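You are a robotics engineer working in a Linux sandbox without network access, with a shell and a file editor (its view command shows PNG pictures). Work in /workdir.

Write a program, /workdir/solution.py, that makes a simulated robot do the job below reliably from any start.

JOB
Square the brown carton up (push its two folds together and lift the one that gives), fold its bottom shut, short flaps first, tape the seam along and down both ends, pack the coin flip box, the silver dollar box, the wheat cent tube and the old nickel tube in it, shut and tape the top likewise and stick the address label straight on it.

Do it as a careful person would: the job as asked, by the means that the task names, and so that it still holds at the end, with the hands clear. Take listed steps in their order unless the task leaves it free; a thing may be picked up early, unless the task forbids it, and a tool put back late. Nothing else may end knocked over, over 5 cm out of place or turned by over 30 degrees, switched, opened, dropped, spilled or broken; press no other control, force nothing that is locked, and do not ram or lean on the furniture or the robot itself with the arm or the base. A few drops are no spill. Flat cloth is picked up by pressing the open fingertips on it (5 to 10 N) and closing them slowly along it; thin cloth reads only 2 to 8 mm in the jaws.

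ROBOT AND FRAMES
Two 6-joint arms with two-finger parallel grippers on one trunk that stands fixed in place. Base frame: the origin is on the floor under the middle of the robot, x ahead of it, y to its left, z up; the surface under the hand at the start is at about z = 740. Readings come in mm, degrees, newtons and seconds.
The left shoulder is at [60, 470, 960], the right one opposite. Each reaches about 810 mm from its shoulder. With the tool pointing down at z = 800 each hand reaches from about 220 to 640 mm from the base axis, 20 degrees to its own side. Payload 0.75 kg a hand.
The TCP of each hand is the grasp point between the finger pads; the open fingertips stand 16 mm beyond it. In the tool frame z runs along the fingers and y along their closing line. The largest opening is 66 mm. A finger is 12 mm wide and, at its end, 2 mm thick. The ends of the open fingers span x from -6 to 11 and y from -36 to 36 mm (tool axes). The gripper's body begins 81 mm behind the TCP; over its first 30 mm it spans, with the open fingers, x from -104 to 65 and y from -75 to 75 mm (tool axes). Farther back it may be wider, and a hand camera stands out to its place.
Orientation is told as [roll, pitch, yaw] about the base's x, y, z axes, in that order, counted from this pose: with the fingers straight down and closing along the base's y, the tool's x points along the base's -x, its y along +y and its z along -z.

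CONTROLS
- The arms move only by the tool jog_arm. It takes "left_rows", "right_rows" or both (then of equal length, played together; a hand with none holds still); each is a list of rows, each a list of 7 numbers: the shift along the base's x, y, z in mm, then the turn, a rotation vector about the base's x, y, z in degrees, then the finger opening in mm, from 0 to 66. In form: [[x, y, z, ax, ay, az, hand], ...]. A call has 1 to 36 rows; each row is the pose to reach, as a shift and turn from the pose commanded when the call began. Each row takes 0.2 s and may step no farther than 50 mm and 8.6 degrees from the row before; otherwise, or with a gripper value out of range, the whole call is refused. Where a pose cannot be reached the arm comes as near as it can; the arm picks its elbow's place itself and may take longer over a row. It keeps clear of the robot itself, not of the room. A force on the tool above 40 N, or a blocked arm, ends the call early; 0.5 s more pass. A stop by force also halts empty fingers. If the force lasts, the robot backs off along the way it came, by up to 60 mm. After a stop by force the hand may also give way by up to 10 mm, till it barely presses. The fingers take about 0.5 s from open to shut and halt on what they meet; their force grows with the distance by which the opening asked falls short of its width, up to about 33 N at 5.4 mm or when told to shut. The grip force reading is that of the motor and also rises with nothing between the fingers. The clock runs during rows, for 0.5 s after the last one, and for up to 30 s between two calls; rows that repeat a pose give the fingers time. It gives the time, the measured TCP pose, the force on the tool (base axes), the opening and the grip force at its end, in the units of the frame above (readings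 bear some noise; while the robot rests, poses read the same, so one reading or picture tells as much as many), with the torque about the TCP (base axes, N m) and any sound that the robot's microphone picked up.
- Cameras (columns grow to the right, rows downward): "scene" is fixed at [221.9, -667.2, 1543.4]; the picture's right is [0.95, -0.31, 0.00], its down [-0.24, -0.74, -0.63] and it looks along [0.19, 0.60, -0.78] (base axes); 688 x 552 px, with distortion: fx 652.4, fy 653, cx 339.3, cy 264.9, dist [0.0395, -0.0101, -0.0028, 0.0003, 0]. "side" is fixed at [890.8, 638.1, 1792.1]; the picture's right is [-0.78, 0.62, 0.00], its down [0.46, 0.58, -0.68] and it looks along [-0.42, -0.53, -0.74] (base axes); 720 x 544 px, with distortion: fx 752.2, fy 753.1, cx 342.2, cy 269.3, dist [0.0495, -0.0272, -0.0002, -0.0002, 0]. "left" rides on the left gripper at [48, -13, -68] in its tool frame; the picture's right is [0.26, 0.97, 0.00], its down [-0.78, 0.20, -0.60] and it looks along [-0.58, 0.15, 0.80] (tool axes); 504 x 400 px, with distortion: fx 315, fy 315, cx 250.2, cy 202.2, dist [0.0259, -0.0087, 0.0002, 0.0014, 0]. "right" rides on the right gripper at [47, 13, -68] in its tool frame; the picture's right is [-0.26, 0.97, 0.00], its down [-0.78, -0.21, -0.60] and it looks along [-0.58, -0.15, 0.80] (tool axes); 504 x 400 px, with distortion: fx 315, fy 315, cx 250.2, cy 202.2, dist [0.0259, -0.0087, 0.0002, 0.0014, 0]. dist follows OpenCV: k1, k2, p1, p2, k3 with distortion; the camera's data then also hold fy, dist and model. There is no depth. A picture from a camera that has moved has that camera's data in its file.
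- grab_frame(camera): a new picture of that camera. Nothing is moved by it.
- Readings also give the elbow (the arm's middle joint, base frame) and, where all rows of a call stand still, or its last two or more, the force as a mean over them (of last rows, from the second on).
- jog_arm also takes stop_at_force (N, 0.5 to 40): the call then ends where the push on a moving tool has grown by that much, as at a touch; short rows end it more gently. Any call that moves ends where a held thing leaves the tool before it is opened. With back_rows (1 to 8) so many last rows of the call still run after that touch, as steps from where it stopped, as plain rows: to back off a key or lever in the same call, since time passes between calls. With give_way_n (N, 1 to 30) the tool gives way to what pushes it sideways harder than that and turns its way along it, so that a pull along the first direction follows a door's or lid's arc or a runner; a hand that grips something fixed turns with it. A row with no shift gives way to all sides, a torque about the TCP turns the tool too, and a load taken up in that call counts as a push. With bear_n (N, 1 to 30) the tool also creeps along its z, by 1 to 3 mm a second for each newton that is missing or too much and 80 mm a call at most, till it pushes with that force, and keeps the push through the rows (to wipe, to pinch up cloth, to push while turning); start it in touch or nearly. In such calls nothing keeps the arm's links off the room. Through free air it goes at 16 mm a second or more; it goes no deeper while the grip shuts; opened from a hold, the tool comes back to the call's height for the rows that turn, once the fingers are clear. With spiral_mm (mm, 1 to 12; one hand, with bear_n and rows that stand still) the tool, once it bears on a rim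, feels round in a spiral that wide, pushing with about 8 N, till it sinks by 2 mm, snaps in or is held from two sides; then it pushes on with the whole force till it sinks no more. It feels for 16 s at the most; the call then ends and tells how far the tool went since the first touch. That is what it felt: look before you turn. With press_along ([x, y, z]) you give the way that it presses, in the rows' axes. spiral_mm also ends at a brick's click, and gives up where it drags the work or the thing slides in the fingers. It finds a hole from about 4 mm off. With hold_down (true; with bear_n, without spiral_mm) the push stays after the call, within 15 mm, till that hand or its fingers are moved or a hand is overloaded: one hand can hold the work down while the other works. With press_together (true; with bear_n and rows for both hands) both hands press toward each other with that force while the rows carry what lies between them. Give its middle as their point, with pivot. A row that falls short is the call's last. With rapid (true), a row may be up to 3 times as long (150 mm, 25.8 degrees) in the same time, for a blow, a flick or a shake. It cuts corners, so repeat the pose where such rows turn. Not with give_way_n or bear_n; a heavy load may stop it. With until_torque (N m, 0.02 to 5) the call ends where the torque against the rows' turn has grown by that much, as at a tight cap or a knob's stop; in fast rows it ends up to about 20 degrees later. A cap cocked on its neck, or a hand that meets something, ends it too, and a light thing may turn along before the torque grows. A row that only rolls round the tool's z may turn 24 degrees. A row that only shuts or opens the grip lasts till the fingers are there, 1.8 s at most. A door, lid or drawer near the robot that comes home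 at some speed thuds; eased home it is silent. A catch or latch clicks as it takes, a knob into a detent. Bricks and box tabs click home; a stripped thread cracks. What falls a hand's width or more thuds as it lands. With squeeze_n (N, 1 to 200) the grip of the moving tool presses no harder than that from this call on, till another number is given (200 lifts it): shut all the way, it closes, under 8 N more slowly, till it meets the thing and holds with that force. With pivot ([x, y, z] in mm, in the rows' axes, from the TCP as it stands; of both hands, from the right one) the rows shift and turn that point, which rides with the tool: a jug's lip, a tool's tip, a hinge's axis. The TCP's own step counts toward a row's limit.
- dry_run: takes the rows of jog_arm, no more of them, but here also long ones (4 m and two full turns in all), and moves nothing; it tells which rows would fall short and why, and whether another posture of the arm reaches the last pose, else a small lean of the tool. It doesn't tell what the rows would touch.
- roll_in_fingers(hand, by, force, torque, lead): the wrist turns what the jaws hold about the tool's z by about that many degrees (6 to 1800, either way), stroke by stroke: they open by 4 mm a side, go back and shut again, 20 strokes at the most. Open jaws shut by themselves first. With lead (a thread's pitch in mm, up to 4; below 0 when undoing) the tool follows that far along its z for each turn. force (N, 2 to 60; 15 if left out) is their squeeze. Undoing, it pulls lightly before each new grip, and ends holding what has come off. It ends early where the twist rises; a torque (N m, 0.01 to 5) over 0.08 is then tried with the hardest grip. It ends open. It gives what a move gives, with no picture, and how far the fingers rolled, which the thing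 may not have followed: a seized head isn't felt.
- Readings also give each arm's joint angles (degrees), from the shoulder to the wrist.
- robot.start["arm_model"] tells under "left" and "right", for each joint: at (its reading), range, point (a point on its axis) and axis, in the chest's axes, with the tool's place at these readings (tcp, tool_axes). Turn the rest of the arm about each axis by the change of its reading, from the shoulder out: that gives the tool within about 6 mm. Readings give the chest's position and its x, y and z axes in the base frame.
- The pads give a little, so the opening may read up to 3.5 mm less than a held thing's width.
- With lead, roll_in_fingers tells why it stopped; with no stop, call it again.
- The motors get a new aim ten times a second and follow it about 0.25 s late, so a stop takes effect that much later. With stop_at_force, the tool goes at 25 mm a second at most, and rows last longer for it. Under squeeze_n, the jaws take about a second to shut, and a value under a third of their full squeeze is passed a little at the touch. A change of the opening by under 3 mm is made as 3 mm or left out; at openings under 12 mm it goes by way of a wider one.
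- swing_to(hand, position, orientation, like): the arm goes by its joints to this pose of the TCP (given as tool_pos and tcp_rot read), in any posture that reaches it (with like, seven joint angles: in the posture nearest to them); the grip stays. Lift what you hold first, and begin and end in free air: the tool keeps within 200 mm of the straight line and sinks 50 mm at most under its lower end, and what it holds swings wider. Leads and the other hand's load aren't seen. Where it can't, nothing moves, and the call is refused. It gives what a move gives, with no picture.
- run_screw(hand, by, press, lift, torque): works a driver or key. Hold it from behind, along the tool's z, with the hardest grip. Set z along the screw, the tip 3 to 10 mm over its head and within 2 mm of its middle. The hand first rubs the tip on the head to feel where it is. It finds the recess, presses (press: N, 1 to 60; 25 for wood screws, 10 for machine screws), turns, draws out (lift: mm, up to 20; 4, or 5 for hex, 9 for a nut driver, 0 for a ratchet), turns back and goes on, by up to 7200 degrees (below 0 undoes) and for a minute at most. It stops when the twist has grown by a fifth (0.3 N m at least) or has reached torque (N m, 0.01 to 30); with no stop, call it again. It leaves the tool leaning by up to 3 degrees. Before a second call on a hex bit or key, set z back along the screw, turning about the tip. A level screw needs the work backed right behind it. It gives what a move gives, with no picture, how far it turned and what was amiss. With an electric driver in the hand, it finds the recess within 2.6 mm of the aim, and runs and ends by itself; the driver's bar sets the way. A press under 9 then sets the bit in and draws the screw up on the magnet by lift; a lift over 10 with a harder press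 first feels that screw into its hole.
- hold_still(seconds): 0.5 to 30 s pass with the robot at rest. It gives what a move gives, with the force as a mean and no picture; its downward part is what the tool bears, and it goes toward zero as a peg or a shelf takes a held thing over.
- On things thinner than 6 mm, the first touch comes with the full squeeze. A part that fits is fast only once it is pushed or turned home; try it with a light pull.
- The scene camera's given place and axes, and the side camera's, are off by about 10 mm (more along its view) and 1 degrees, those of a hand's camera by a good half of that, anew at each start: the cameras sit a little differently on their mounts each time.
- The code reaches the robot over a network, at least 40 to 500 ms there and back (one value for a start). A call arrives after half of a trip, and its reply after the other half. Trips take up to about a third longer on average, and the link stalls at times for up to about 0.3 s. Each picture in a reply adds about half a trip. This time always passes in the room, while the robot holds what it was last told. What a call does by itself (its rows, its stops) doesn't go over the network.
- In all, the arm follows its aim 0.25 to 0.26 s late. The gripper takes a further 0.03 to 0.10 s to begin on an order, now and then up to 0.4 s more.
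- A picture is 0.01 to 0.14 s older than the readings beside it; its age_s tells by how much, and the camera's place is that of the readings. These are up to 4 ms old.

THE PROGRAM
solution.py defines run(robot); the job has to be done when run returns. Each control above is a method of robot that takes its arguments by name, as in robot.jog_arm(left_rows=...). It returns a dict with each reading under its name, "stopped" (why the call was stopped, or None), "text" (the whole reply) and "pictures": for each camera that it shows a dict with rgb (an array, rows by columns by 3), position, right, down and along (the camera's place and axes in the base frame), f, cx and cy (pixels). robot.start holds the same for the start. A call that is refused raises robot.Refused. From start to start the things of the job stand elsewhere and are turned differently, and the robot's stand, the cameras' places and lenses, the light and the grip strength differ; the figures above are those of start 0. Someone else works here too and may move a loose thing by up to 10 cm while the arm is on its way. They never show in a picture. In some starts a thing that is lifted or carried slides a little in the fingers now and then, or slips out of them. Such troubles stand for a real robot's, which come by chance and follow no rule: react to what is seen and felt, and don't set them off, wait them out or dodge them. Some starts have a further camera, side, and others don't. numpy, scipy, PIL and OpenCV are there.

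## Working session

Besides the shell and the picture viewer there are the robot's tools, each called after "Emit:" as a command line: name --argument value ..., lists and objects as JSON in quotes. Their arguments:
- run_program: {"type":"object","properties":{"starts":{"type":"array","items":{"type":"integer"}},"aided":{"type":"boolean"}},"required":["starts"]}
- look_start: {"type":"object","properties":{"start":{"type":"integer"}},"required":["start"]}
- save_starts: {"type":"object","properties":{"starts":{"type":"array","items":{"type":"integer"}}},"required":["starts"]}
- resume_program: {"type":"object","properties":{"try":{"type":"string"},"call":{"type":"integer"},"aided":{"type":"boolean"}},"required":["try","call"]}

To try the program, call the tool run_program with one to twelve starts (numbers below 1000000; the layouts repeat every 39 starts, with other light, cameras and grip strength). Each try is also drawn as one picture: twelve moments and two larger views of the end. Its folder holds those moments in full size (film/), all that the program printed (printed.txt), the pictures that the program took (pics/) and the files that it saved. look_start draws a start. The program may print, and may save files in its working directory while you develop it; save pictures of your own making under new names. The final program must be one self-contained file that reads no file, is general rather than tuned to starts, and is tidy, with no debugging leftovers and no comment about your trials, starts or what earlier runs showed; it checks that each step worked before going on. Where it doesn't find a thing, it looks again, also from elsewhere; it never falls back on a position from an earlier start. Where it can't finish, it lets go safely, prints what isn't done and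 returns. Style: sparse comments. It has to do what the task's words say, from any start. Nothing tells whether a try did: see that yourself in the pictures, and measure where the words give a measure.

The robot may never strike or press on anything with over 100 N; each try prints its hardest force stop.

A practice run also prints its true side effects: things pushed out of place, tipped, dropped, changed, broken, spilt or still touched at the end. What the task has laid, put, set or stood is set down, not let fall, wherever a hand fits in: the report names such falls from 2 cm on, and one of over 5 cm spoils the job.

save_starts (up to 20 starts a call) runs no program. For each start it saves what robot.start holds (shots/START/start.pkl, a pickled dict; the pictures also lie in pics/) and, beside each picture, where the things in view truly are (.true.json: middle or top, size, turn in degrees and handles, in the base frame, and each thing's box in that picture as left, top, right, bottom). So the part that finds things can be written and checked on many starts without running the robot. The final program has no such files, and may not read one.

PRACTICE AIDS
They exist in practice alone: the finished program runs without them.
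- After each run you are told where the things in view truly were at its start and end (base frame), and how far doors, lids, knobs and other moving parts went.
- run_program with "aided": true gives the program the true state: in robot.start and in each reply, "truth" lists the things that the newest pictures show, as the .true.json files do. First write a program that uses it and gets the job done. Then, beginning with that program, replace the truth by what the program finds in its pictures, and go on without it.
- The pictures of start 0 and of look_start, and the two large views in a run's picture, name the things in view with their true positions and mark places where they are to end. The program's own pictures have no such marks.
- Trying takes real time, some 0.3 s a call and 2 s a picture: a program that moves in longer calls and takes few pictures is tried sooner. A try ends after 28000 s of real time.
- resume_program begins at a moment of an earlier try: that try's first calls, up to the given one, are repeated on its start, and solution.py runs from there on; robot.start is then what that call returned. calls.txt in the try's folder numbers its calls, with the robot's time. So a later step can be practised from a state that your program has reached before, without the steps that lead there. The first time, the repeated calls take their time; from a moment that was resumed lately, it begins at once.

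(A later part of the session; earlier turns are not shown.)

```bash
cd /workdir && cat src/g_job.py
```

```text
# ---------------------------------------------------------------- the job

class Job(Finder):
    def __init__(self, robot):
        super().__init__(robot)
        self.place = self.sleeve = self.box = self.gun_home = None
        self.taken = {}  # for each arm: what it holds, the way to put that back, and its weight
        self.slide = self.twist = 0  # of the gun and of the label in the fingers
        self.doubts = []

    def approach(self, arm, way, bend=1):
        """Goes through free air to a pose, and has its opening on arrival."""
        self.travel(arm, way, bend)
        self.move(arm, way._replace(push=NONE))

    def lift(self, *arms, by=80):
        self.move_both({arm: [shifted(arm.way, by * Z, push=NONE)] for arm in arms})

    def back_off(self, *arms):
        """Takes the hands off whatever they touch, and brings the commands back in step with the arms."""
        for arm in arms or self.arms:
            if arm.idle:
                continue
            with suppress(Failed):
                if not len(arm.held):
                    self.grip(arm, max(arm.width, min(OPEN, arm.opening + 14)), squeeze_n=200)
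            for away in (60 * Z - 30 * arm.way.R[:, 2], 50 * Z, -40 * arm.way.R[:, 2]):
                with suppress(Failed):
                    self.move(arm, shifted(arm.way, away, push=NONE))
                    break
            with suppress(Failed):
                self.swing(arm, arm.goal)
            arm.idle = not len(arm.held)
        for arm in arms or self.arms:
            with suppress(Failed):
                if arm.idle and not len(arm.held):
                    self.park(arm)
                    self.grip(arm, OPEN)
                    arm.idle = True

    def attempt(self, step, *arguments, tries=3, arms=(), then=None):
        """Tries a step until it comes off; after a failure the arms back off, and then something else may be done."""
        for count in range(1, tries + 1):
            try:
                if count > 1 and then:
                    then()
                return step(*arguments)
            except Failed as trouble:
                say('  TROUBLE', step.__name__, trouble)
                if count == tries:
                    raise
                self.back_off(*arms)

    def hold(self, arm, name, way, balls, weight):
        arm.held, arm.grasped = balls, arm.opening
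        self.taken[arm] = name, way, weight
        self.things.pop(name, None)

    def set_down(self, arm, pose=None, way=None):
        """Sets what a hand holds down with a pose, or where it was taken from."""
        name, back, weight = self.taken[arm]
        way, height = way or back, 160 if name == 'gun' else 90
        self.travel(arm, shifted(way, height * Z))
        self.move(arm, shifted(way, 22 * Z, width=0, push=weight), rest=0)
        self.move(arm, shifted(way, Z, width=0), step=8, rest=2)
        arm.held = NOTHING
        if name in self.places:
            self.put(name, self.places[name] if pose is None else pose)
        self.grip(arm, way.width)
        self.lift(arm, by=0.6 * height + 40)

    def let_go(self):
        self.back_off()
        for arm in self.arms:
            with suppress(Failed):
                if len(arm.held):
                    self.set_down(arm)
                self.park(arm)

    def pinch(self, arm, ways, least=1.2, most=6):
        self.approach(arm, ways[0])
        if ways[1:-1]:
            self.move(arm, *ways[1:-1])
        self.settle(arm)
        self.move(arm, ways[-1], step=15)
        if not least < self.grip(arm, 0) < most:
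            self.move(arm, *ways[::-1])
            raise Failed('the flap is not between the fingers')

    # ------------------------------------------------------------ squaring

    def slide_sheet(self):
        """Draws the flat carton under the right fingertips to where both hands reach its folds."""
        for _ in range(4):
            pose = self.places['carton']
            shift = level(self.squaring_place(pose, self.place)[0] - pose)
            if not shift.any():
                return
            point = level(pose, TABLE + 12) + 50 * heading(pose[2])
            ways = dragging_ways(point, shift, azimuth_of(point - self.right.shoulder), 8)
            self.approach(self.right, ways[0])
            if self.still_there('carton', self.right):
                self.move(self.right, *ways[1:], step=12)
                self.locate('carton')

    def open_sheet(self):
        """Pushes the two folds together until the right one rises, and lifts that one on."""
        left, right = self.arms
        flat = self.sleeve[3] == 0
        if flat:
            self.slide_sheet()
            self.note_flat()
        pose = self.places['carton']
        lean, a = self.squaring(pose)[0], heading(pose[2])
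        axes = {left: leaning(*lean), right: leaning(pose[2] + 180, 20)}

        def beside(up, press=0):
            return {arm: [touch(level(self.places['carton'], TABLE + up) + out * a, axes[arm], 0, -press * Z)]
                    for arm, out in ((left, -195), (right, 199))}

        for arm, ways in beside(90).items():
            self.approach(arm, ways[0])
        if flat and not self.still_there('carton', left, right):
            raise Failed('the flat carton has been moved')
        pose = self.places['carton']
        self.move_both(beside(20))
        self.move_both(beside(4), step=8)
        self.move_both(beside(3, 6), rest=2)
        fold = level(pose, right.tip[2] + 4) + 185 * a
        self.move(right, *[touch(fold + out * a + up * Z, axes[right], 0, -push * a)
                           for out, up, push in ((12, 2, 0), (4, 0, 0), (-12, 0, 2))], step=5)
        crease = right.tip - 150 * a - 5 * Z
        runs = opening_ways(left.way.p + left.way.R @ TIP, crease, pose[2], lean)
        self.move_both({arm: run[:6] for arm, run in zip(self.arms, runs)}, step=10)
        say('  opened', right.tip - crease, left.tip - (left.way.p + left.way.R @ TIP))
        runs = opening_ways(left.tip, crease, pose[2], lean)
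        self.move_both({arm: run[6:14] for arm, run in zip(self.arms, runs)}, step=12, rest=5)
        self.move_both({arm: run[14:] for arm, run in zip(self.arms, runs)}, step=12)
        self.sleeve = np.r_[(crease - 110 * a)[:2], pose[2], 90]
        self.see_carton()

    def stand_up(self):
        right, box = self.right, upright_flaps(self.place, UPSIDE_DOWN)
        self.park(self.left)
        reach, carry = standing_ways(self.sleeve, box, self.standing_up(self.sleeve, self.place)[0])
        self.pinch(right, reach)
        self.move(right, *carry[:-1], step=15, turn=4)
        self.move(right, carry[-1], step=8)
        self.grip(right, 40)
        self.lift(right)
        self.see_box(box)

    def square_up(self):
        def go_on():
            if not self.box and self.sleeve[3] < 70:
                self.open_sheet()
                if self.sleeve[3] < 70:
                    raise Failed('the carton does not stay square')
            if not self.box:
                self.stand_up()

        self.place = self.work_place()[0]
        self.note_flat()
        self.attempt(go_on, tries=7, then=lambda: self.see_carton(stands=self.sleeve[3] >= 70))

    # ------------------------------------------------------------ closing

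    def shift_box(self):
        """Carries the open carton by its near flap back to the work place."""
        box, goal = self.box, upright_flaps(self.place, self.box.height)
        start, end = (Way(b.near.hinge + 55 * b.near.out(box.near.angle), pointing(-b.near.out(box.near.angle), b.across), 40)
                      for b in (box, goal))
        self.pinch(self.right, [shifted(start, 70 * Z), start])
        self.move(self.right, shifted(start, 10 * Z, width=0, push=0.9 * Z), shifted(end, 10 * Z, width=0, push=0.9 * Z),
                  end._replace(width=0), step=10, turn=4)
        self.grip(self.right, 40)
        self.lift(self.right)
        self.see_box(Box(np.r_[self.place, box.pose[3:]], box.height))

    def drag_box(self):
        """Draws the taped carton back to the work place under the right fingertips, if it stands far from it."""
        for _ in range(3):
            shift = level(self.place - self.box.pose[:3])
            if norm(shift) < 30:
                return
            point = self.box.at(0, 0, 2) - 25 * unit(shift)
            ways = dragging_ways(point, shift, azimuth_of(point - self.right.shoulder), 14)
            self.approach(self.right, ways[0])
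            self.move(self.right, *ways[1:], step=12)
            self.see_box(Box(self.box.pose + np.r_[shift, [0] * 5], self.box.height), taped=True)

    def bent(self, flap, angle):
        """The carton as it should be with one flap at a new angle."""
        pose = self.box.pose.copy()
        pose[4 + ('left', 'right', 'near', 'far').index(flap)] = angle
        return Box(pose, self.box.height)

    def fold_short_flap(self, name):
        pinch, bend = short_fold_ways(self.box, getattr(self.box, name))
        self.pinch(self.right, pinch)
        self.move(self.right, *bend, step=12)
        self.see_box(self.bent(name, 70))

    def crease_short_flap(self, name):
        straddle, squeeze, release = crease_ways(self.box, getattr(self.box, name))
        self.approach(self.right, straddle[0])
        self.move(self.right, *straddle[1:], step=15)
        self.move(self.right, *squeeze, rest=20, squeeze_n=12)
        self.move(self.right, *release, step=15, squeeze_n=200)
        self.see_box(self.bent(name, 90))

    def out_of_place(self):
        off = self.box.pose[:3] - self.place
        planned = min(self.closing_eases(upright_flaps(self.place, self.box.height)))
        return norm(off * (1, 1, 2)) > 10 and min(self.closing_eases(self.box)) < min(0.3, planned - 0.1)

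    def shut_short_flaps(self):
        creased = {'right': 0, 'left': 0}
        for _ in range(12):
            angles = {name: getattr(self.box, name).angle for name in creased}
            standing_up = [name for name in creased if angles[name] < 42]
            springy = [name for name in creased if creased[name] < 1 + 2 * (angles[name] < 72)]
            if self.out_of_place():
                self.shift_box()
            elif standing_up:
                self.fold_short_flap(standing_up[0])
            elif springy:
                creased[springy[0]] += 1
                self.crease_short_flap(springy[0])
            else:
                return
        if min(self.box.pose[4:6]) < 45:
            raise Failed('the short flaps do not stay down')

    def shut_long_flaps(self):
        """Ends with the left hand holding both long flaps down."""
        left, right, box = self.left, self.right, self.box
        pinch, bend, meet, release, press = near_flap_ways(box)
        self.park(right)
        self.pinch(left, pinch)
        self.move(left, *bend, rest=2)
        self.approach(right, meet[0])
        self.move(right, *meet[1:], rest=2)
        self.move(left, *release)
        self.move(right, *press, rest=2)
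        pinch, bend = far_flap_ways(box)
        self.pinch(left, pinch)
        self.move(left, *bend, rest=2)
        self.lift(right, by=100)
        self.grip(right, OPEN)
        self.see_box(shut(box), [right])
        if min(self.box.pose[6:]) < 72:
            raise Failed('a long flap stands open')

    def hold_seam(self):
        hold = far_flap_ways(self.box)[1][-1]
        self.approach(self.left, shifted(hold, 70 * Z))
        self.move(self.left, shifted(hold, 10 * Z, push=NONE), hold, step=15, rest=2)

    def look_again(self):
        self.see_box(self.box)

    # ------------------------------------------------------------ taping

    def take_gun(self):
        right = self.right
        self.approach(right, shifted(self.gun_way(self.places['gun']), 130 * Z))
        if not self.still_there('gun', right):
            self.gun_home = self.places['gun']
            raise Failed('the tape gun has been moved')
        if self.gun_home is None:
            self.gun_home = self.places['gun']
        way = self.gun_way(self.places['gun'])
        self.move(right, shifted(way, 50 * Z), way, rest=2)
        self.settle(right)
        if abs(self.grip(right, 0) - 22) > 4:
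            self.move(right, way, shifted(way, 130 * Z))
            raise Failed('the tape gun is not between the fingers')
        self.hold(right, 'gun', self.gun_way(self.gun_home), gun_balls(GUN_GRIP), GUN_WEIGHT)
        self.slide = 0
        way = way._replace(width=0, push=GUN_WEIGHT)
        self.move(right, shifted(way, 3 * Z), shifted(way, 30 * Z), step=8, rest=0)
        self.move(right, shifted(way, 160 * Z))

    def put_gun_back(self):
        """Lays the gun where it belongs, from the hand or from wherever it has fallen."""
        right, home = self.right, self.gun_home
        if 'gun' not in self.things and not len(right.held):
            self.places['gun'] = np.r_[right.pose[0][:2], home[2]]
            self.locate('gun')
        for _ in range(3):
            if len(right.held):
                self.set_down(right, home, shifted(self.gun_way(home), self.slide * heading(home[2])))
                self.still_there('gun', right)
            off = self.places['gun'] - home
            if norm(off[:2]) < 25 and abs(wrap(off[2])) < 18:
                return
            self.take_gun()

    def run_tape(self, grip, first_strip):
        left, right, box = self.left, self.right, self.box
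        start, first, second, cut, away = tape_ways(box, grip)
        self.move(right, *start, rest=2)
        self.heard = ''
        self.move(right, *first, step=6, turn=3, rest=2)
        say('  heard', self.heard.count('rip'), self.heard.count('snap'))
        if first_strip and self.heard.count('rip') < 3:
            raise Failed('the tape does not take')
        self.move(left, *self.side_hold(box, left.way), step=12, rest=2)
        self.move(right, *second, step=6, turn=3, rest=2)
        say('  heard', self.heard.count('rip'), self.heard.count('snap'))
        self.move(right, *cut, step=6, turn=3, rest=2)
        say('  heard', self.heard.count('rip'), self.heard.count('snap'))
        self.move(right, *away, step=18)

    def present_gun(self):
        """Fetches the gun to the right end of the seam, and tells how it sits in the hand."""
        if 'gun' not in self.things:
            self.put_gun_back()
        self.take_gun()
        self.approach(self.right, tape_ways(self.box, GUN_GRIP)[0][0], -1)
        found = self.see_gun()
        self.slide = found.pose[0] * (found.match > 5)
        if found.match < 12 or not (-22 < found.pose[0] < 18 and -10 < found.pose[1] < 18):
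            raise Failed('the tape gun sits askew in the fingers')
        return gun_grip(found.pose)

    def tape(self, first_strip):
        """Lays a strip over the seam that the left hand holds, and tells whether tape was heard to run off."""
        left, right = self.arms
        grip = self.attempt(self.present_gun, tries=6, arms=[right])
        try:
            self.run_tape(grip, first_strip)
        except Failed as trouble:
            say('  TROUBLE', trouble)
            self.back_off(right)
        laid = self.heard.count('rip') >= 3
        self.move(left, left.way._replace(push=NONE), shifted(left.way, 60 * Z + 20 * self.box.along, width=OPEN, push=NONE))
        left.idle = True
        self.attempt(self.put_gun_back, arms=[right])
        return laid

    def close(self):
        """Shuts the flaps and tapes them, over again where the tape has gaps."""
        self.attempt(self.shut_short_flaps, tries=4, then=self.look_again)
        held = False
        for _ in range(4):
            self.attempt(self.hold_seam if held else self.shut_long_flaps, tries=4, then=self.look_again)
            shares = self.tape_shares() if self.tape(not held) or held else (0, 0, 0)
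            if min(shares) > 0.7 and shares[1] > 0.9:
                return
            held = shares[1] > 0.3
            if not held:
                self.look_again()
        if not held:
            raise Failed('the tape does not hold the flaps')
        self.doubts.append('the tape may have gaps')

    def flip(self):
        if self.box.height == UPRIGHT:
            return
        self.drag_box()
        goal = upright_flaps(self.place, UPSIDE_DOWN)
        runs = {arm: here[:5] + there[5:] for arm, here, there in zip(self.arms, flip_ways(self.box), flip_ways(goal))}
        for arm, run in runs.items():
            self.approach(arm, run[0])
        self.move_both({arm: run[1:2] for arm, run in runs.items()})
        self.move_both({arm: run[2:] for arm, run in runs.items()}, step=9)
        self.move_both({arm: [arm.way._replace(width=OPEN)] for arm in self.arms}, rest=2)
        self.see_box(upright_flaps(self.place, UPRIGHT))

    def see_which_way_up(self):
        try:
            self.see_box(self.box, taped=True)
        except Failed:
            self.see_box(upright_flaps(self.place, UPRIGHT))

    def turn_over(self):
        self.attempt(self.flip, tries=4, then=self.see_which_way_up)

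    # ------------------------------------------------------------ packing

    def take_good(self, arm, name):
        choice = self.grasp(arm, name, self.places[name])[0]
        self.approach(arm, shifted(good_grasp(self.places[name], *choice), 100 * Z))
        if not self.still_there(name, arm):
            raise Failed(f'the {name} has been moved')
        pose = self.places[name]
        period = 90 if abs(pose[4] - pose[5]) < 3 else 180
        way = good_grasp(pose, choice[0] + wrap(pose[2] - choice[0], period), choice[1])
        self.move(arm, shifted(way, 40 * Z), way, step=15, rest=2)
        self.settle(arm)
        if abs(self.grip(arm, 0) - pose[5] + 1) > 3.5:
            self.move(arm, way, shifted(way, 100 * Z))
            self.still_there(name, arm)
            raise Failed(f'the {name} is not between the fingers')
        middle = level(pose, pose[3] + pose[6] / 2)
        self.hold(arm, name, way, np.array([np.r_[(middle + s * heading(pose[2]) - way.p) @ way.R, pose[5] * 0.6]
                                            for s in (pose[4] - pose[5]) * vec(-.5, 0, .5)]), Z)
        self.move(arm, shifted(way, 90 * Z, width=0, push=Z))

    def hand_over(self, name):
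        """The left hand sets a good down where the right one reaches it."""
        left = self.left
        if not len(left.held):
            self.take_good(left, name)
        tilt = np.arccos(min(1, -self.taken[left][1].R[2, 2])) / DEG
        pose = self.handover_place(name, tilt)[0]
        self.set_down(left, pose, good_grasp(pose, *self.grasp(left, name, pose, [tilt])[0]))
        left.idle = True

    def over_carton(self, way):
        return shifted(way, (TABLE + 225 - way.p[2]) * Z)

    def lower_in(self, name, along, base):
        right, size = self.right, self.places[name][4:]
        way = packing_way(self.box, size, along, base)
        self.travel(right, self.over_carton(way), rest=1)
        self.check_box()
        self.move(right, self.over_carton(way), shifted(way, 30 * Z))
        self.move(right, way, step=10, rest=2)
        right.held = NOTHING
        self.grip(right, min(OPEN, size[1] + 9))
        self.move(right, self.over_carton(way)._replace(width=None, push=NONE), rest=2)

    def strayed(self, name):
        """Whether a good that has left the hand lies outside the carton."""
        self.approach(self.right, self.over_carton(packing_way(self.box, (0, 0, 0), 0, 0))._replace(width=OPEN))
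        if self.seen_inside(name):
            return False
        self.fallen.add(name)
        try:
            self.locate(name)
        except Failed:
            self.doubts.append(f'the {name} is not to be seen in the carton')
            return False
        if self.gaps(level(self.places[name], TABLE + 20)[None], [n for n in self.things if n != 'carton']) > 0:
            return True
        del self.things[name]
        return False

    def pack_good(self, name, along, base):
        left, right = self.arms
        if name not in self.things and not len(left.held) and not len(right.held) and not self.strayed(name):
            return
        try:
            if not len(right.held):
                eases = [self.grasp(arm, name, self.places[name])[1] for arm in self.arms]
                if len(left.held) or eases[1] < np.clip(eases[0], 0.05, 0.5):
                    right.idle = True
                    self.hand_over(name)
                self.take_good(right, name)
            self.lower_in(name, along, base)
        except Slipped:
            self.places[name][:2] = (left if right.idle else right).pose[0][:2]
            raise
        if not self.seen_inside(name):
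            raise Failed(f'the {name} is not seen in the carton')

    def make_ready(self):
        self.look_again()
        if self.out_of_place():
            for arm in self.arms:
                if len(arm.held):
                    self.set_down(arm)
            self.shift_box()

    def pack(self):
        if self.out_of_place():
            self.attempt(self.shift_box, then=self.look_again)
        tubes, flip_box, dollar_box = list(GOODS)[:2], 'coin flip box', 'silver dollar box'
        for name, along in zip(tubes + [flip_box], (-48, 48, 0)):
            self.attempt(self.pack_good, name, along, 0, tries=7, then=self.make_ready)
        self.attempt(self.pack_good, dollar_box, 0, self.places[flip_box][6], tries=7, then=self.make_ready)
        self.grip(self.right, OPEN)
        self.see_box(self.box)

    # ------------------------------------------------------------ labelling

    def take_label(self):
        left, self.twist = self.left, self.peeling()
        self.approach(left, peeling_ways(self.places['feeder'], self.twist)[0][0])
        if not self.still_there('feeder', left):
            raise Failed('the label feeder has been moved')
        _, reach, pinch, peel = peeling_ways(self.places['feeder'], self.twist)
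        self.move(left, *reach, step=12, rest=2)
        self.move(left, *pinch, rest=3)
        self.move(left, *peel, step=6, rest=3)
        if self.label_on_feeder():
            raise Failed('the label has stayed on the feeder')
        self.hold(left, 'label', reach[-1], np.array([(0, -30, 55, 40)]), NONE)

    def dab(self, alongs, across):
        self.approach(self.right, shifted(dab_ways(self.box, alongs[0], across)[0], 50 * Z))
        for along in alongs:
            ways = dab_ways(self.box, along, across)
            self.move(self.right, *ways, step=15, rest=2)
            self.move(self.right, ways[0], rest=0)
        self.lift(self.right)

    def lay_label(self):
        """The left hand lays the label down, and lets go of it once the right one holds its far end."""
        if not len(self.left.held):
            return
        self.drag_box()
        left, right, box = self.left, self.right, self.box
        ways = labelling_ways(box, self.labelling(box, self.twist)[0], self.twist)
        self.park(right)
        self.travel(left, ways[0], rest=3)
        self.check_box(right, taped=True)
        self.move(left, *ways[1:5], step=5, rest=2)
        left.held = NOTHING
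        dab = dab_ways(box, -38, LABEL_ACROSS)
        self.approach(right, shifted(dab[0], 80 * Z))
        self.move(right, *dab, step=12, rest=2)
        self.move(left, ways[5], rest=2)
        self.move(left, *ways[6:], step=6)
        self.move(right, dab[0])

    def label(self):
        self.park(self.right)
        self.attempt(self.take_label, tries=4, arms=[self.left])
        self.attempt(self.lay_label, then=lambda: self.see_box(self.box, [self.right], taped=True))
        place = vec(0, LABEL_ACROSS, 0)
        for alongs in ((-15, 8, 28, 48), (-48, -24, 0, 24, 48)):
            self.park(self.left)
            self.attempt(self.dab, place[0] + vec(*alongs), place[1])
            self.move_both({arm: [arm.way._replace(width=OPEN)] for arm in self.arms})
            seen = self.see_label()
            if seen is not None and norm(seen[:2] - place[:2]) < 12:
                break
            place = place if seen is None else seen
        if seen is None or abs(seen[2]) > 8:
            raise Failed('the label does not lie flat and straight on the carton')

    def steps(self):
        return [('finding the things', self.survey), ('squaring the carton up', self.square_up),
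                ('shutting and taping the bottom', self.close), ('turning the carton over', self.turn_over),
                ('packing the goods', self.pack), ('shutting and taping the top', self.close),
                ('sticking the label on', self.label), ('clearing the hands', self.park)]


def run(robot):
    job = Job(robot)
    steps = job.steps()
    for i, (_, step) in enumerate(steps):
        try:
            step()
        except Failed as trouble:
            job.let_go()
            print(f'Stopped, as {trouble}. Not done:', ', '.join(words for words, _ in steps[i:]))
            break
    for doubt in job.doubts:
        print(f'Not confirmed: {doubt}')
```

```bash
cd /workdir && cat src/e_plan.py src/f_job.py
```

```text
# ---------------------------------------------------------------- where to work

def strain(eases):
    """Cost of a choice, from how comfortable each of its parts is."""
    return sum((1 - ease) ** 2 + 3 * (ease < 0) for ease in eases)


def cheapest(choices, parts, bias=lambda choice: 0):
    """The choice of least strain and bias, and the ease of its tightest part."""
    best, least, tightest = None, np.inf, -1
    for choice in sorted(choices, key=bias):
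        cost, eases = bias(choice), []
        if cost >= least:
            break
        for ease in parts(choice):
            eases.append(min(ease, 1))
            cost += strain(eases[-1:])
            if cost >= least:
                break
        else:
            best, least, tightest = choice, cost, min(eases)
    return best, tightest


def upright_flaps(place, height):
    return Box(np.r_[place[:3], 90, 0, 0, 0, 0], height)


def shut(box):
    return Box(np.r_[box.pose[:4], 90, 90, 90, 90], box.height)


def sheet_outline(pose):
    return level(pose, TABLE + 4) + outline((-185, 185), (-123, 123), 0, 30)[:, 0] @ about(2, pose[2]).T


class Planner(Rig):
    """Knows where things are, and chooses where and how the arms can work among them."""

    def __init__(self, robot):
        super().__init__(robot)
        self.places = {}

    def put(self, name, pose):
        self.places[name] = pose
        foot, turn = level(pose, TABLE), about(2, pose[2])
        if name == 'leaflet':
            axes = turn @ about(1, 30)
            self.things[name] = [Block(foot + axes @ vec(70, 0, 140), axes, vec(70, 212, 170))]
        elif name in GOODS:
            self.things[name] = [block(level(pose, pose[3]), pose[2], pose[4:])]
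        elif name in FOOTPRINTS:
            self.things[name] = [block(foot + turn @ vec(x, y, 0), pose[2], size) for x, y, size in FOOTPRINTS[name]]

    def footing(self, points):
        """How far points lie behind the table's front edge."""
        edge = self.places['table edge']
        return (points - level(edge)) @ heading(edge[2])

    def closing_eases(self, box):
        left, right = self.arms
        around = box.at(0, 0, TABLE + 4 - box.height) + outline((-113, 113), (-78, 78), 0, 40)[:, 0] @ about(2, box.azimuth).T
        yield self.gaps(around, ('table', 'carton')).min() / 25
        yield min(self.footing(box.at(65, -75)) / 15, self.footing(box.at(110, -75)) / 50 + 1)
        pinch, bend, meet, _, press = near_flap_ways(box)
        yield self.ease(left, pinch + bend[-1:])
        pinch, bend = far_flap_ways(box)
        yield self.ease(left, pinch + bend[::5] + side_hold_ways(box, bend[-1], 70, 140)[::2])
        yield self.ease(right, meet[::2] + press[-1:])
        for flap in (box.left, box.right):
            pinch, bend = short_fold_ways(box, flap)
            yield self.ease(right, pinch + bend[4::6] + crease_ways(box, flap)[0][::3])
        runs = tape_ways(box, GUN_GRIP)
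        yield self.ease(right, runs[0] + runs[1][::3] + runs[2][::2] + runs[4], -1, ('carton', 'gun'),
                        held=gun_balls(GUN_GRIP))

    def flipping_eases(self, box):
        yield self.gaps(np.array([box.at(end, -215, TABLE + 88 - box.height) for end in (-110, 110)]), ['carton']).min() / 20
        yield self.footing(box.at(30, -85)) / 15
        for arm, ways in zip(self.arms, flip_ways(box)):
            yield self.ease(arm, ways[::3])

    def side_hold(self, box, hold):
        choice = cheapest(lattice((60, 72, 84), (140, 144, 148, 152)), lambda c: [self.ease(self.left, side_hold_ways(box, hold, *c))],
                          lambda c: c[0] / 200 + c[1] / 20)[0]
        return side_hold_ways(box, hold, *choice)

    def gun_way(self, pose):
        """The grasp on the gun, twisted a little where the wrist cannot roll far enough."""
        def parts(twist):
            way = gun_grasp(pose, twist)
            yield self.ease(self.right, [way, shifted(way, 160 * Z)], ignore=['gun'])

        return gun_grasp(pose, cheapest(range(-12, 13, 2), parts, lambda twist: abs(twist) / 14)[0])

    def peeling(self):
        """How the left hand is twisted for taking the label."""
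        def parts(twist):
            yield self.ease(self.left, sum(peeling_ways(self.places['feeder'], twist), []), ignore=('feeder', 'carton'))

        return cheapest(range(-48, 49, 6), parts, lambda twist: abs(twist) / 50)[0]

    def labelling(self, box, twist):
        return cheapest((40, 35, 45, 30, 50), lambda dip: [self.ease(self.left, labelling_ways(box, dip, twist))],
                        lambda dip: abs(dip - 40) / 200)

    def work_place(self):
        """Where the carton is to stand: x, y and the azimuth of its left end."""
        def parts(place):
            high, low = upright_flaps(place, UPSIDE_DOWN), upright_flaps(place, UPRIGHT)
            yield from self.closing_eases(high)
            yield from self.flipping_eases(high)
            yield from self.closing_eases(low)
            yield self.labelling(low, twist)[1]
            self.things['carton'] = [low.block]
            for name in GOODS:
                if norm(self.places[name][:2] - low.at(110)[:2]) < 200:
                    yield max(self.grasp(arm, name, self.places[name])[1] for arm in self.arms)

        kept, twist = self.things['carton'], self.peeling()
        best = cheapest(lattice(range(368, 490, 15), range(-231, -70, 15), range(112, 139, 5)), parts,
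                        lambda place: norm((place - vec(428, -156, 122)) / vec(300, 300, 60)))
        self.things['carton'] = kept
        return best

    def squaring(self, pose):
        """How the left hand leans for squaring the flat carton where it lies, and the ease of that."""
        a = heading(pose[2])
        fold = level(pose, TABLE + 3) - 193 * a

        def parts(lean):
            for arm, ways in zip(self.arms, opening_ways(fold, fold + 228 * a, pose[2], lean)):
                ways = ways[:14:3] + ways[-3:]
                yield self.ease(arm, ways)
                yield self.ease(arm, ways, ignore=('carton', 'table'), fingers=True) + 0.25

        return cheapest([(pose[2] + turn, tilt) for turn in (0, 15, 30, 45) for tilt in (18, 26, 34)], parts,
                        lambda lean: abs(lean[0] - pose[2] - 12) / 100 + (lean[1] - 18) / 100)

    def standing_up(self, pose, place):
        """How the right hand is turned for standing the carton up, and the ease of that."""
        def parts(twist):
            reach, carry = standing_ways(pose, upright_flaps(place, UPSIDE_DOWN), twist)
            yield self.ease(self.right, reach + carry)

        return cheapest(range(-30, 46, 15), parts, lambda twist: abs(twist) / 150)

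    def squaring_place(self, pose, place):
        """Where to slide the flat carton so that both hands can square it and the right one can stand it up."""
        def parts(to):
            on_the_way = np.array([sheet_outline(pose + k * (to - pose)) for k in (0.25, 0.5, 0.75, 1)])
            free = self.gaps(on_the_way, ('table', 'carton')).min(1)
            yield min(free[-1] / 20, (free.min() - min(0, self.gaps(sheet_outline(pose), ('table', 'carton')).min()) + 3) / 10)
            a, t = heading(to[2]), heading(to[2] + 90)
            yield min(self.footing(level(to) + end * a - 25 * t) for end in (-195, 195)) / 25
            yield self.squaring(to)[1]
            yield self.standing_up(np.r_[(level(to) - 75 * a)[:2], to[2], 88], place)[1]

        shifts = lattice(range(-165, 61, 15), range(-150, 181, 15), [0])
        return cheapest(pose + shifts, parts, lambda to: norm(to - pose) / 600 + 0.25 * (norm(to - pose) > 0))

    def grasp(self, arm, name, pose, tilts=None):
        """Azimuth and tilt for a grasp on a good, and its ease; the right hand leans as it must in the carton."""
        size, ignore = pose[4:], (name, 'table', 'board')
        tilts = tilts or ((0, 12, 24, 36) if arm is self.left else (25,))

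        def parts(choice):
            way = good_grasp(pose, *choice)
            yield self.ease(arm, [way, shifted(way, 100 * Z)], ignore=[name])
            fingers = way.p + lattice([-4, 6], vec(-1, 1) * (way.width / 2 + 3), [14, -10]) @ way.R.T
            yield self.gaps(fingers, ignore).min() / 6

        turns = range(0, 360, 90 if abs(size[0] - size[1]) < 3 else 180)
        return cheapest([(pose[2] + turn, tilt) for turn in turns for tilt in tilts], parts,
                        lambda choice: choice[1] / 150)

    def handover_place(self, name, tilt):
        """Where the left hand can set a good down for the right one."""
        board, size = self.places['board'], self.places[name][4:]

        def pose_at(spot):
            inside = (abs((level(spot) - level(board)) @ about(2, board[2]))[:2] < (110, 85)).all()
            return np.r_[spot, TABLE + 8 * inside, size]

        def parts(spot):
            pose = pose_at(spot)
            rim = level(pose, pose[3] + 5) + outline(size[0] * vec(-.5, .5), size[1] * vec(-.5, .5), 0, 20)[:, 0] @ about(2, pose[2]).T
            yield min(self.footing(rim).min() / 15, self.gaps(rim, ('table', 'board', name)).min() / 18)
            beyond = (abs((rim - level(board)) @ about(2, board[2]))[:, :2] - (110, 85)).max(1)
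            yield 1 - beyond.max() / 10 if pose[3] > TABLE else beyond.min() / 12
            yield self.grasp(self.right, name, pose)[1]
            yield self.grasp(self.left, name, pose, [tilt])[1]

        spot, ease = cheapest(lattice(range(240, 520, 20), range(-80, 200, 20), range(20, 121, 20)), parts,
                              lambda spot: norm((spot - vec(320, 50, 66)) / vec(900, 900, 300)))
        return pose_at(spot), ease


FOOTPRINTS = {'gun': ((9, 0, (128, 24, 45)), (128, 24, (110, 110, 58)), (210, -15, (74, 62, 56))),
              'feeder': ((14, 0, (142, 120, 76)),), 'board': ((0, 0, (220, 170, 8)),),
              'carton': ((0, 0, (370, 246, 14)),)}
# ---------------------------------------------------------------- finding things

SURVEY = {
    'left': ((-43, -27, 137, -70, 31, 95), (-20, 28, 82, -64, 74, 41), (-2, 30, 80, -59, 74, 63),
             (-4, 18, 71, -65, 62, -85), (-7, -21, 107, -46, 89, -43), (-58, 17, 93, 68, 52, -57),
             (-61, -3, 121, 37, 72, -8), (-58, 5, 89, 50, 60, 118), (-55, 7, 92, 45, 29, 127)),
    'right': ((47, 20, 85, -39, 86, 30), (61, 18, 78, -37, 96, 37), (0, 20, 66, 35, 87, 52),
              (-14, -15, 105, 0, 100, 0), (-12, 10, 138, -43, -73, 129), (51, 20, 115, 43, -52, 48),
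              (27, 14, 90, -29, 25, -85), (-3, 28, 81, 67, 90, -40), (-28, -6, 120, 25, 100, -33),
              (3, -33, 142, 61, 46, -101))}

# A thing's shape, the lowest and highest x, y and azimuth to try, the steps between, the least match, and its size.
Sought = namedtuple('Sought', 'shape low high step least size', defaults=[()])
SOUGHT = {'table edge': Sought(lying(TABLE_EDGE), (100, 0, -8), (400, 0, 8), (4, 1, .5), 15),
          'leaflet': Sought(lying(LEAFLET), (480, -520, -40), (860, 150, 40), (12, 16, 4), 20),
          'carton': Sought(lying(FLAT), (280, -460, -140), (660, 60, -40), (10, 10, 4), 7),
          'gun': Sought(lying(GUN, 769), (180, -820, -70), (660, -250, 100), (14, 14, 10), 15),
          'feeder': Sought(lying(FEEDER), (400, -120, -70), (780, 420, 70), (10, 10, 10), 15),
          'board': Sought(lying(BOARD), (230, -80, 0), (600, 460, 172), (14, 14, 8), 10)}
FALLEN = {name: [Sought(lying(part), (180, -330, 0, 745), (640, 500, 340, 745), (12, 12, 20, 4), 14, size)
                 for size, part in faces(*GOODS[name])] for name in GOODS}
SOUGHT.update({name: ways[0]._replace(low=(180, -180, 0, 745), high=(640, 500, 160, 745)) for name, ways in FALLEN.items()})


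class Finder(Planner):
    def __init__(self, robot):
        super().__init__(robot)
        self.fixed_cameras = [name for name in robot.start['pictures'] if name not in ('left', 'right')]
        self.fixes, self.woods = {}, {}
        self.fallen = set()

    def picture(self, name):
        return self.corrected(View(name, self.call('grab_frame', camera=name)['pictures'][name], self))

    def corrected(self, view):
        view.eye, view.axes = view.placed(self.fixes.get(view.name, np.zeros(12)))
        view.wood = self.woods.get(view.name, view.wood)
        return view

    def pictures(self, *arms):
        return [self.picture(name) for name in [arm.name for arm in arms] + self.fixed_cameras]

    def survey(self):
        """Shows the table to the cameras from many sides, calibrates arms and cameras by it and finds the things."""
        self.things['unseen'] = [block(vec(600, 0, TABLE), 0, (800, 1800, 100))]
        self.put('leaflet', vec(560, -200, 0))
        self.things['leaflet'] = [b._replace(half=b.half + 240 * Y) for b in self.things['leaflet']]
        for arm in self.arms:
            self.swing(arm, arm.goal + vec(0, -2, 1, 0, 0, 0))
        self.park()
        views = self.pictures(*self.arms)
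        for arm in self.arms:
            for posture in SURVEY[arm.name]:
                self.travel(arm, vec(*posture), rest=2)
                views.append(self.picture(arm.name))
            views += self.pictures()
            self.park(arm)
        tracks = feature_tracks(views)
        self.calibrate(views, tracks)
        tops = []
        for name, height in (('feeder', 815), ('coin flip box', 788), ('silver dollar box', 774)):
            found = self.seek(name, views)
            tops += [level(found.pose, height)] * int(found.match > SOUGHT[name].least)
        self.calibrate(views, tracks, tops)
        for arm in self.arms:
            arm.offset = self.fixes[arm.name][:6]
            arm.goal = arm.goal + arm.offset
        missing = [name for name in SOUGHT if not self.recognise(name, views)]
        for name in missing:
            self.locate(name, near=False)
        del self.things['unseen']

    def calibrate(self, views, tracks, tops=()):
        self.fixes = calibrate(views, tracks, tops)
        if 'left' not in self.fixes or 'right' not in self.fixes:
            raise Failed('a hand camera could not be calibrated')
        table = lattice(range(350, 600, 10), range(-600, 300, 10), [TABLE])
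        for name in {view.name for view in views}:
            own = [self.corrected(view) for view in views if view.name == name]
            self.woods[name] = np.median(np.vstack([v.rgb[v.pixels(table)][v.clear[v.pixels(table)] > 0] for v in own]), 0)
        for view in views:
            self.corrected(view).cache = {key: view.cache[key] for key in view.cache if not isinstance(key, tuple)}

    def seek(self, name, views, reach=None):
        found = []
        for shape, low, high, step, _, size in FALLEN[name] if name in self.fallen else [SOUGHT[name]]:
            low, high, step = np.array([low, high, step], float)
            if reach:
                low[:2], high[:2] = self.places[name][:2] - reach, self.places[name][:2] + reach
            best = search(views, shape, lattice(*map(np.arange, low, high + step / 2, step)), 0.6 * step)
            found.append(best._replace(pose=np.r_[best.pose, size]))
        return max(found, key=lambda f: f.match)

    def recognise(self, name, views, reach=None):
        found = self.seek(name, views, reach)
        if found.match >= SOUGHT[name].least:
            self.put(name, found.pose)
        return found.match >= SOUGHT[name].least

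    def view_from(self, arm, target, turn=0, distance=380):
        """A picture of a point by a hand's camera, from the side of its own shoulder or turned from there."""
        facing = azimuth_of(target - arm.shoulder) + turn

        def way(choice):
            return looking(arm, target, distance + choice[2], facing + choice[0], choice[1])

        def parts(choice):
            yield self.ease(arm, [way(choice)], ignore=(), fingers=True, held=arm.held)
            yield self.room(arm, arm.solve(*way(choice)[:2])[None], arm.width)[0] / 30 if slack(arm.solve(*way(choice)[:2])) > 0 else -1

        choice, ease = cheapest(lattice(range(-40, 41, 10), (35, 45, 55, 65), (0, 60, 120)), parts,
                                lambda c: abs(c[0]) / 100 + abs(c[1] - 52) / 100 + c[2] / 400)
        if ease <= 0:
            return []
        if abs(arm.solve(*way(choice)[:2]) - arm.goal).max() > 12 or not arm.idle:
            self.travel(arm, way(choice), rest=2)
        arm.idle = True
        return [self.picture(arm.name)]

    def looks(self, target, arms, distance=380, right_turn=0):
        """Views of a point, more and from further sides each time that they are asked for."""
        views = []
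        for turns, farther in (((-22, 22), 0), ((50, -50), 100), ((0, 75), 200)):
            for arm in arms:
                for turn in turns[len(arms) - 1:]:
                    views += self.view_from(arm, target, turn * arm.side + right_turn * (arm is self.right),
                                            distance + farther + 150 * (arm is not arms[-1]))
            views += self.pictures()
            yield views

    def locate(self, name, near=True):
        sought = SOUGHT[name]
        target = level(self.places[name] if near else np.mean([sought.low, sought.high], 0), TABLE + 20)
        arm = self.left if target[1] > 0 else self.right
        for i, views in enumerate(self.looks(target, [arm], 420)):
            if self.recognise(name, views, 130 if near and i == 0 else None):
                return self.places[name]
        raise Failed(f'the {name} is not to be seen')

    def still_there(self, name, *arms):
        """Looks from where the hands are, and tells whether a thing lies where it was seen last."""
        before = self.places[name]
        if not self.recognise(name, self.pictures(*arms), 130):
            self.locate(name)
            return False
        now = self.places[name]
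        return norm(now[:2] - before[:2]) < 12 and abs(wrap(now[2] - before[2], 90 if name in GOODS else 360)) < 8

    def see_carton(self, stands=False):
        """Finds the carton as it lies, flat or opened, and tells instead whether it stands, if that may be."""
        middle = level(self.sleeve, TABLE + 75)
        self.things['carton'] = [block(level(middle, TABLE), self.sleeve[2], (330, 250, 160))]
        if stands:
            self.things['carton'].append(block(level(self.place, TABLE), 0, (330, 330, 250)))
        for i, views in enumerate(self.looks(middle, self.arms, 430)):
            shifts = np.arange(-50 - 50 * i, 51 + 50 * i, 10)
            found = search(views, sleeve, self.sleeve * (1, 1, 1, 0) + lattice(
                shifts, shifts, range(-12 - 8 * i, 13 + 8 * i, 4), range(2, 125, 6)), (6, 6, 2.5, 4))
            upright = stands and fit_box(views, upright_flaps(self.place, UPSIDE_DOWN), 140, False)
            if upright and upright.match > max(found.match, LEAST_MATCH):
                self.note_box(upright.pose, UPSIDE_DOWN)
                return
            if found.pose[3] < 12 and self.recognise('carton', views):
                return self.note_flat()
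            if found.match > LEAST_MATCH:
                x, y, azimuth, shear = self.sleeve = found.pose
                centre = vec(x, y, TABLE) + 75 * cos(shear) * heading(azimuth)
                self.places['carton'] = np.r_[(vec(x, y, 0) + 75 * heading(azimuth))[:2], azimuth]
                self.things['carton'] = [block(centre, azimuth, (224 + 150 * abs(cos(shear)), 246, 4 + 150 * sin(shear)))]
                return
        raise Failed('the carton is not to be seen')

    def note_flat(self):
        pose = self.places['carton']
        self.sleeve = np.r_[(level(pose) - 75 * heading(pose[2]))[:2], pose[2], 0]

    def note_box(self, pose, height):
        self.box = Box(pose, height)
        self.things['carton'] = [self.box.block]

    def see_gun(self):
        """How the gun sits in the right hand, as the left hand on the seam sees it."""
        found = search([self.picture('left'), self.picture('scene')], held_gun(*self.right.pose),
                       lattice(range(-35, 26, 5), range(-14, 35, 2)), (3, 1.2))
        say('  gun in hand', found.pose, found.match)
        return found

    def see_box(self, expected, arms=None, taped=False):
        """The standing carton, sought round the place where it should be and with the flaps that it should have."""
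        self.things['carton'] = [expected.block]
        for i, views in enumerate(self.looks(expected.at(0, 0, -10), arms or self.arms, right_turn=62 * taped)):
            for reach in (40, 130)[i > 0:]:
                found = fit_box(views, expected, reach, taped)
                if found.match > LEAST_MATCH + 4 * (reach == 40) - i:
                    self.note_box(found.pose, expected.height)
                    return views
        raise Failed('the carton is not to be seen')

    def check_box(self, *arms, taped=False):
        """Raises if the cameras, from where they are, see the carton elsewhere than before."""
        found = fit_box(self.pictures(*arms), self.box, 120, taped)
        say('  check box', found.pose, found.match)
        if found.match > LEAST_MATCH and norm((found.pose - self.box.pose)[:3] * (1, 1, 2)) > 12:
            self.note_box(found.pose, self.box.height)
            raise Failed('the carton has been moved')

    def tape_shares(self):
        """Looks at the shut carton, and tells how much of the right end, the seam and the left end is taped."""
        views = self.see_box(shut(self.box), taped=True)
        box, shares = self.box, []
        for points, normal in (([box.at(-112, 0, -d) for d in (12, 17, 22, 27)], -box.along),
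                               ([box.at(a, 0, 2) for a in range(-100, 101, 10)], Z),
                               ([box.at(112, 0, -d) for d in (12, 17, 22, 27)], box.along)):
            tint = tape_tint(views, box, np.array(points), normal)
            say('  tape', (100 * tint).round())
            shares.append(np.mean(~(tint < 0.17)))
        return shares

    def seen_inside(self, name):
        """Whether the right hand, from above the open carton, sees a good's colour in it."""
        view = self.picture('right')
        opening = np.array([self.box.at(a, b) for a, b in lattice(range(-100, 101, 4), range(-68, 69, 4))])
        say('  inside', name, np.sum(view.colour(GOODS[name][0], 1)[view.pixels(opening)] > 25))
        return np.sum(view.colour(GOODS[name][0], 1)[view.pixels(opening)] > 25) >= 4

    def label_on_feeder(self):
        pose = self.places['feeder']
        spots = level(pose, TABLE + 75) + lattice((-10, 15, 40), (-34, 34), [0]) @ about(2, pose[2]).T
        white = [view.colour('white', 1)[view.pixels(spots)].mean() for view in self.pictures(self.left)]
        say('  label on feeder', white)
        return max(white) > 30

    def see_label(self):
        """Where the label lies on the carton (along, across and turn), or None unless it lies flat."""
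        views, box = self.see_box(self.box, taped=True), self.box
        found = search(views, lying(LABEL, box.height + 3), np.r_[box.pose[:3]] + lattice(
            range(-70, 71, 7), range(-70, 71, 7), range(-40, 41, 8)), (4, 4, 4))
        off = level(found.pose - box.pose[:3])
        say('  label', off @ box.along, off @ box.across, found.pose[2] - box.azimuth, found.match)
        return vec(off @ box.along, off @ box.across, found.pose[2] - box.azimuth) if found.match > 35 else None


LEAST_MATCH = 11


def fit_box(views, expected, reach, taped):
    shape, loose = standing(expected.height, taped), vec(1, 1, 1, 1, *[not taped] * 4)
    shifts = np.arange(-reach, reach + 1, 10)
    grid = expected.pose + lattice(shifts, shifts, np.arange(-reach, reach + 1, 10) / 2, *[[0]] * 5)
    pose = search(views, shape, grid, vec(6, 6, 3, 3, 4, 4, 4, 4) * loose, keep=2).pose
    for i in () if taped else range(4, 8):
        scan = np.tile(pose, (64, 1))
        scan[:, i] = np.linspace(-30, 159, 64)
        pose = scan[scores(views, shape, scan, 2).argmax()]
    return search(views, shape, pose[None], vec(2, 2, 1, 1.5, 2, 2, 2, 2) * loose, keep=1)


def tape_tint(views, box, points, normal):
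    """How much more orange the carton is at points of the seam than beside them; nan where unseen."""
    tint = np.full(len(points), np.nan)
    for view in views:
        rows, columns = view.pixels(points[:, None] + vec(-14, -8, 8, 14, -44, -38, 38, 44)[:, None] * box.across)
        colour = np.log(cv2.GaussianBlur(view.rgb, (0, 0), 0.8)[rows, columns] + 10.0)
        seen = view.clear[rows, columns].all(1) & (unit(view.eye - points) @ normal > 0.3)
        red, _, blue = (np.median(colour[:, :4], 1) - np.median(colour[:, 4:], 1)).T
        tint = np.fmax(tint, np.where(seen, (red - blue) * (red > -0.3), np.nan))
    return tint
```

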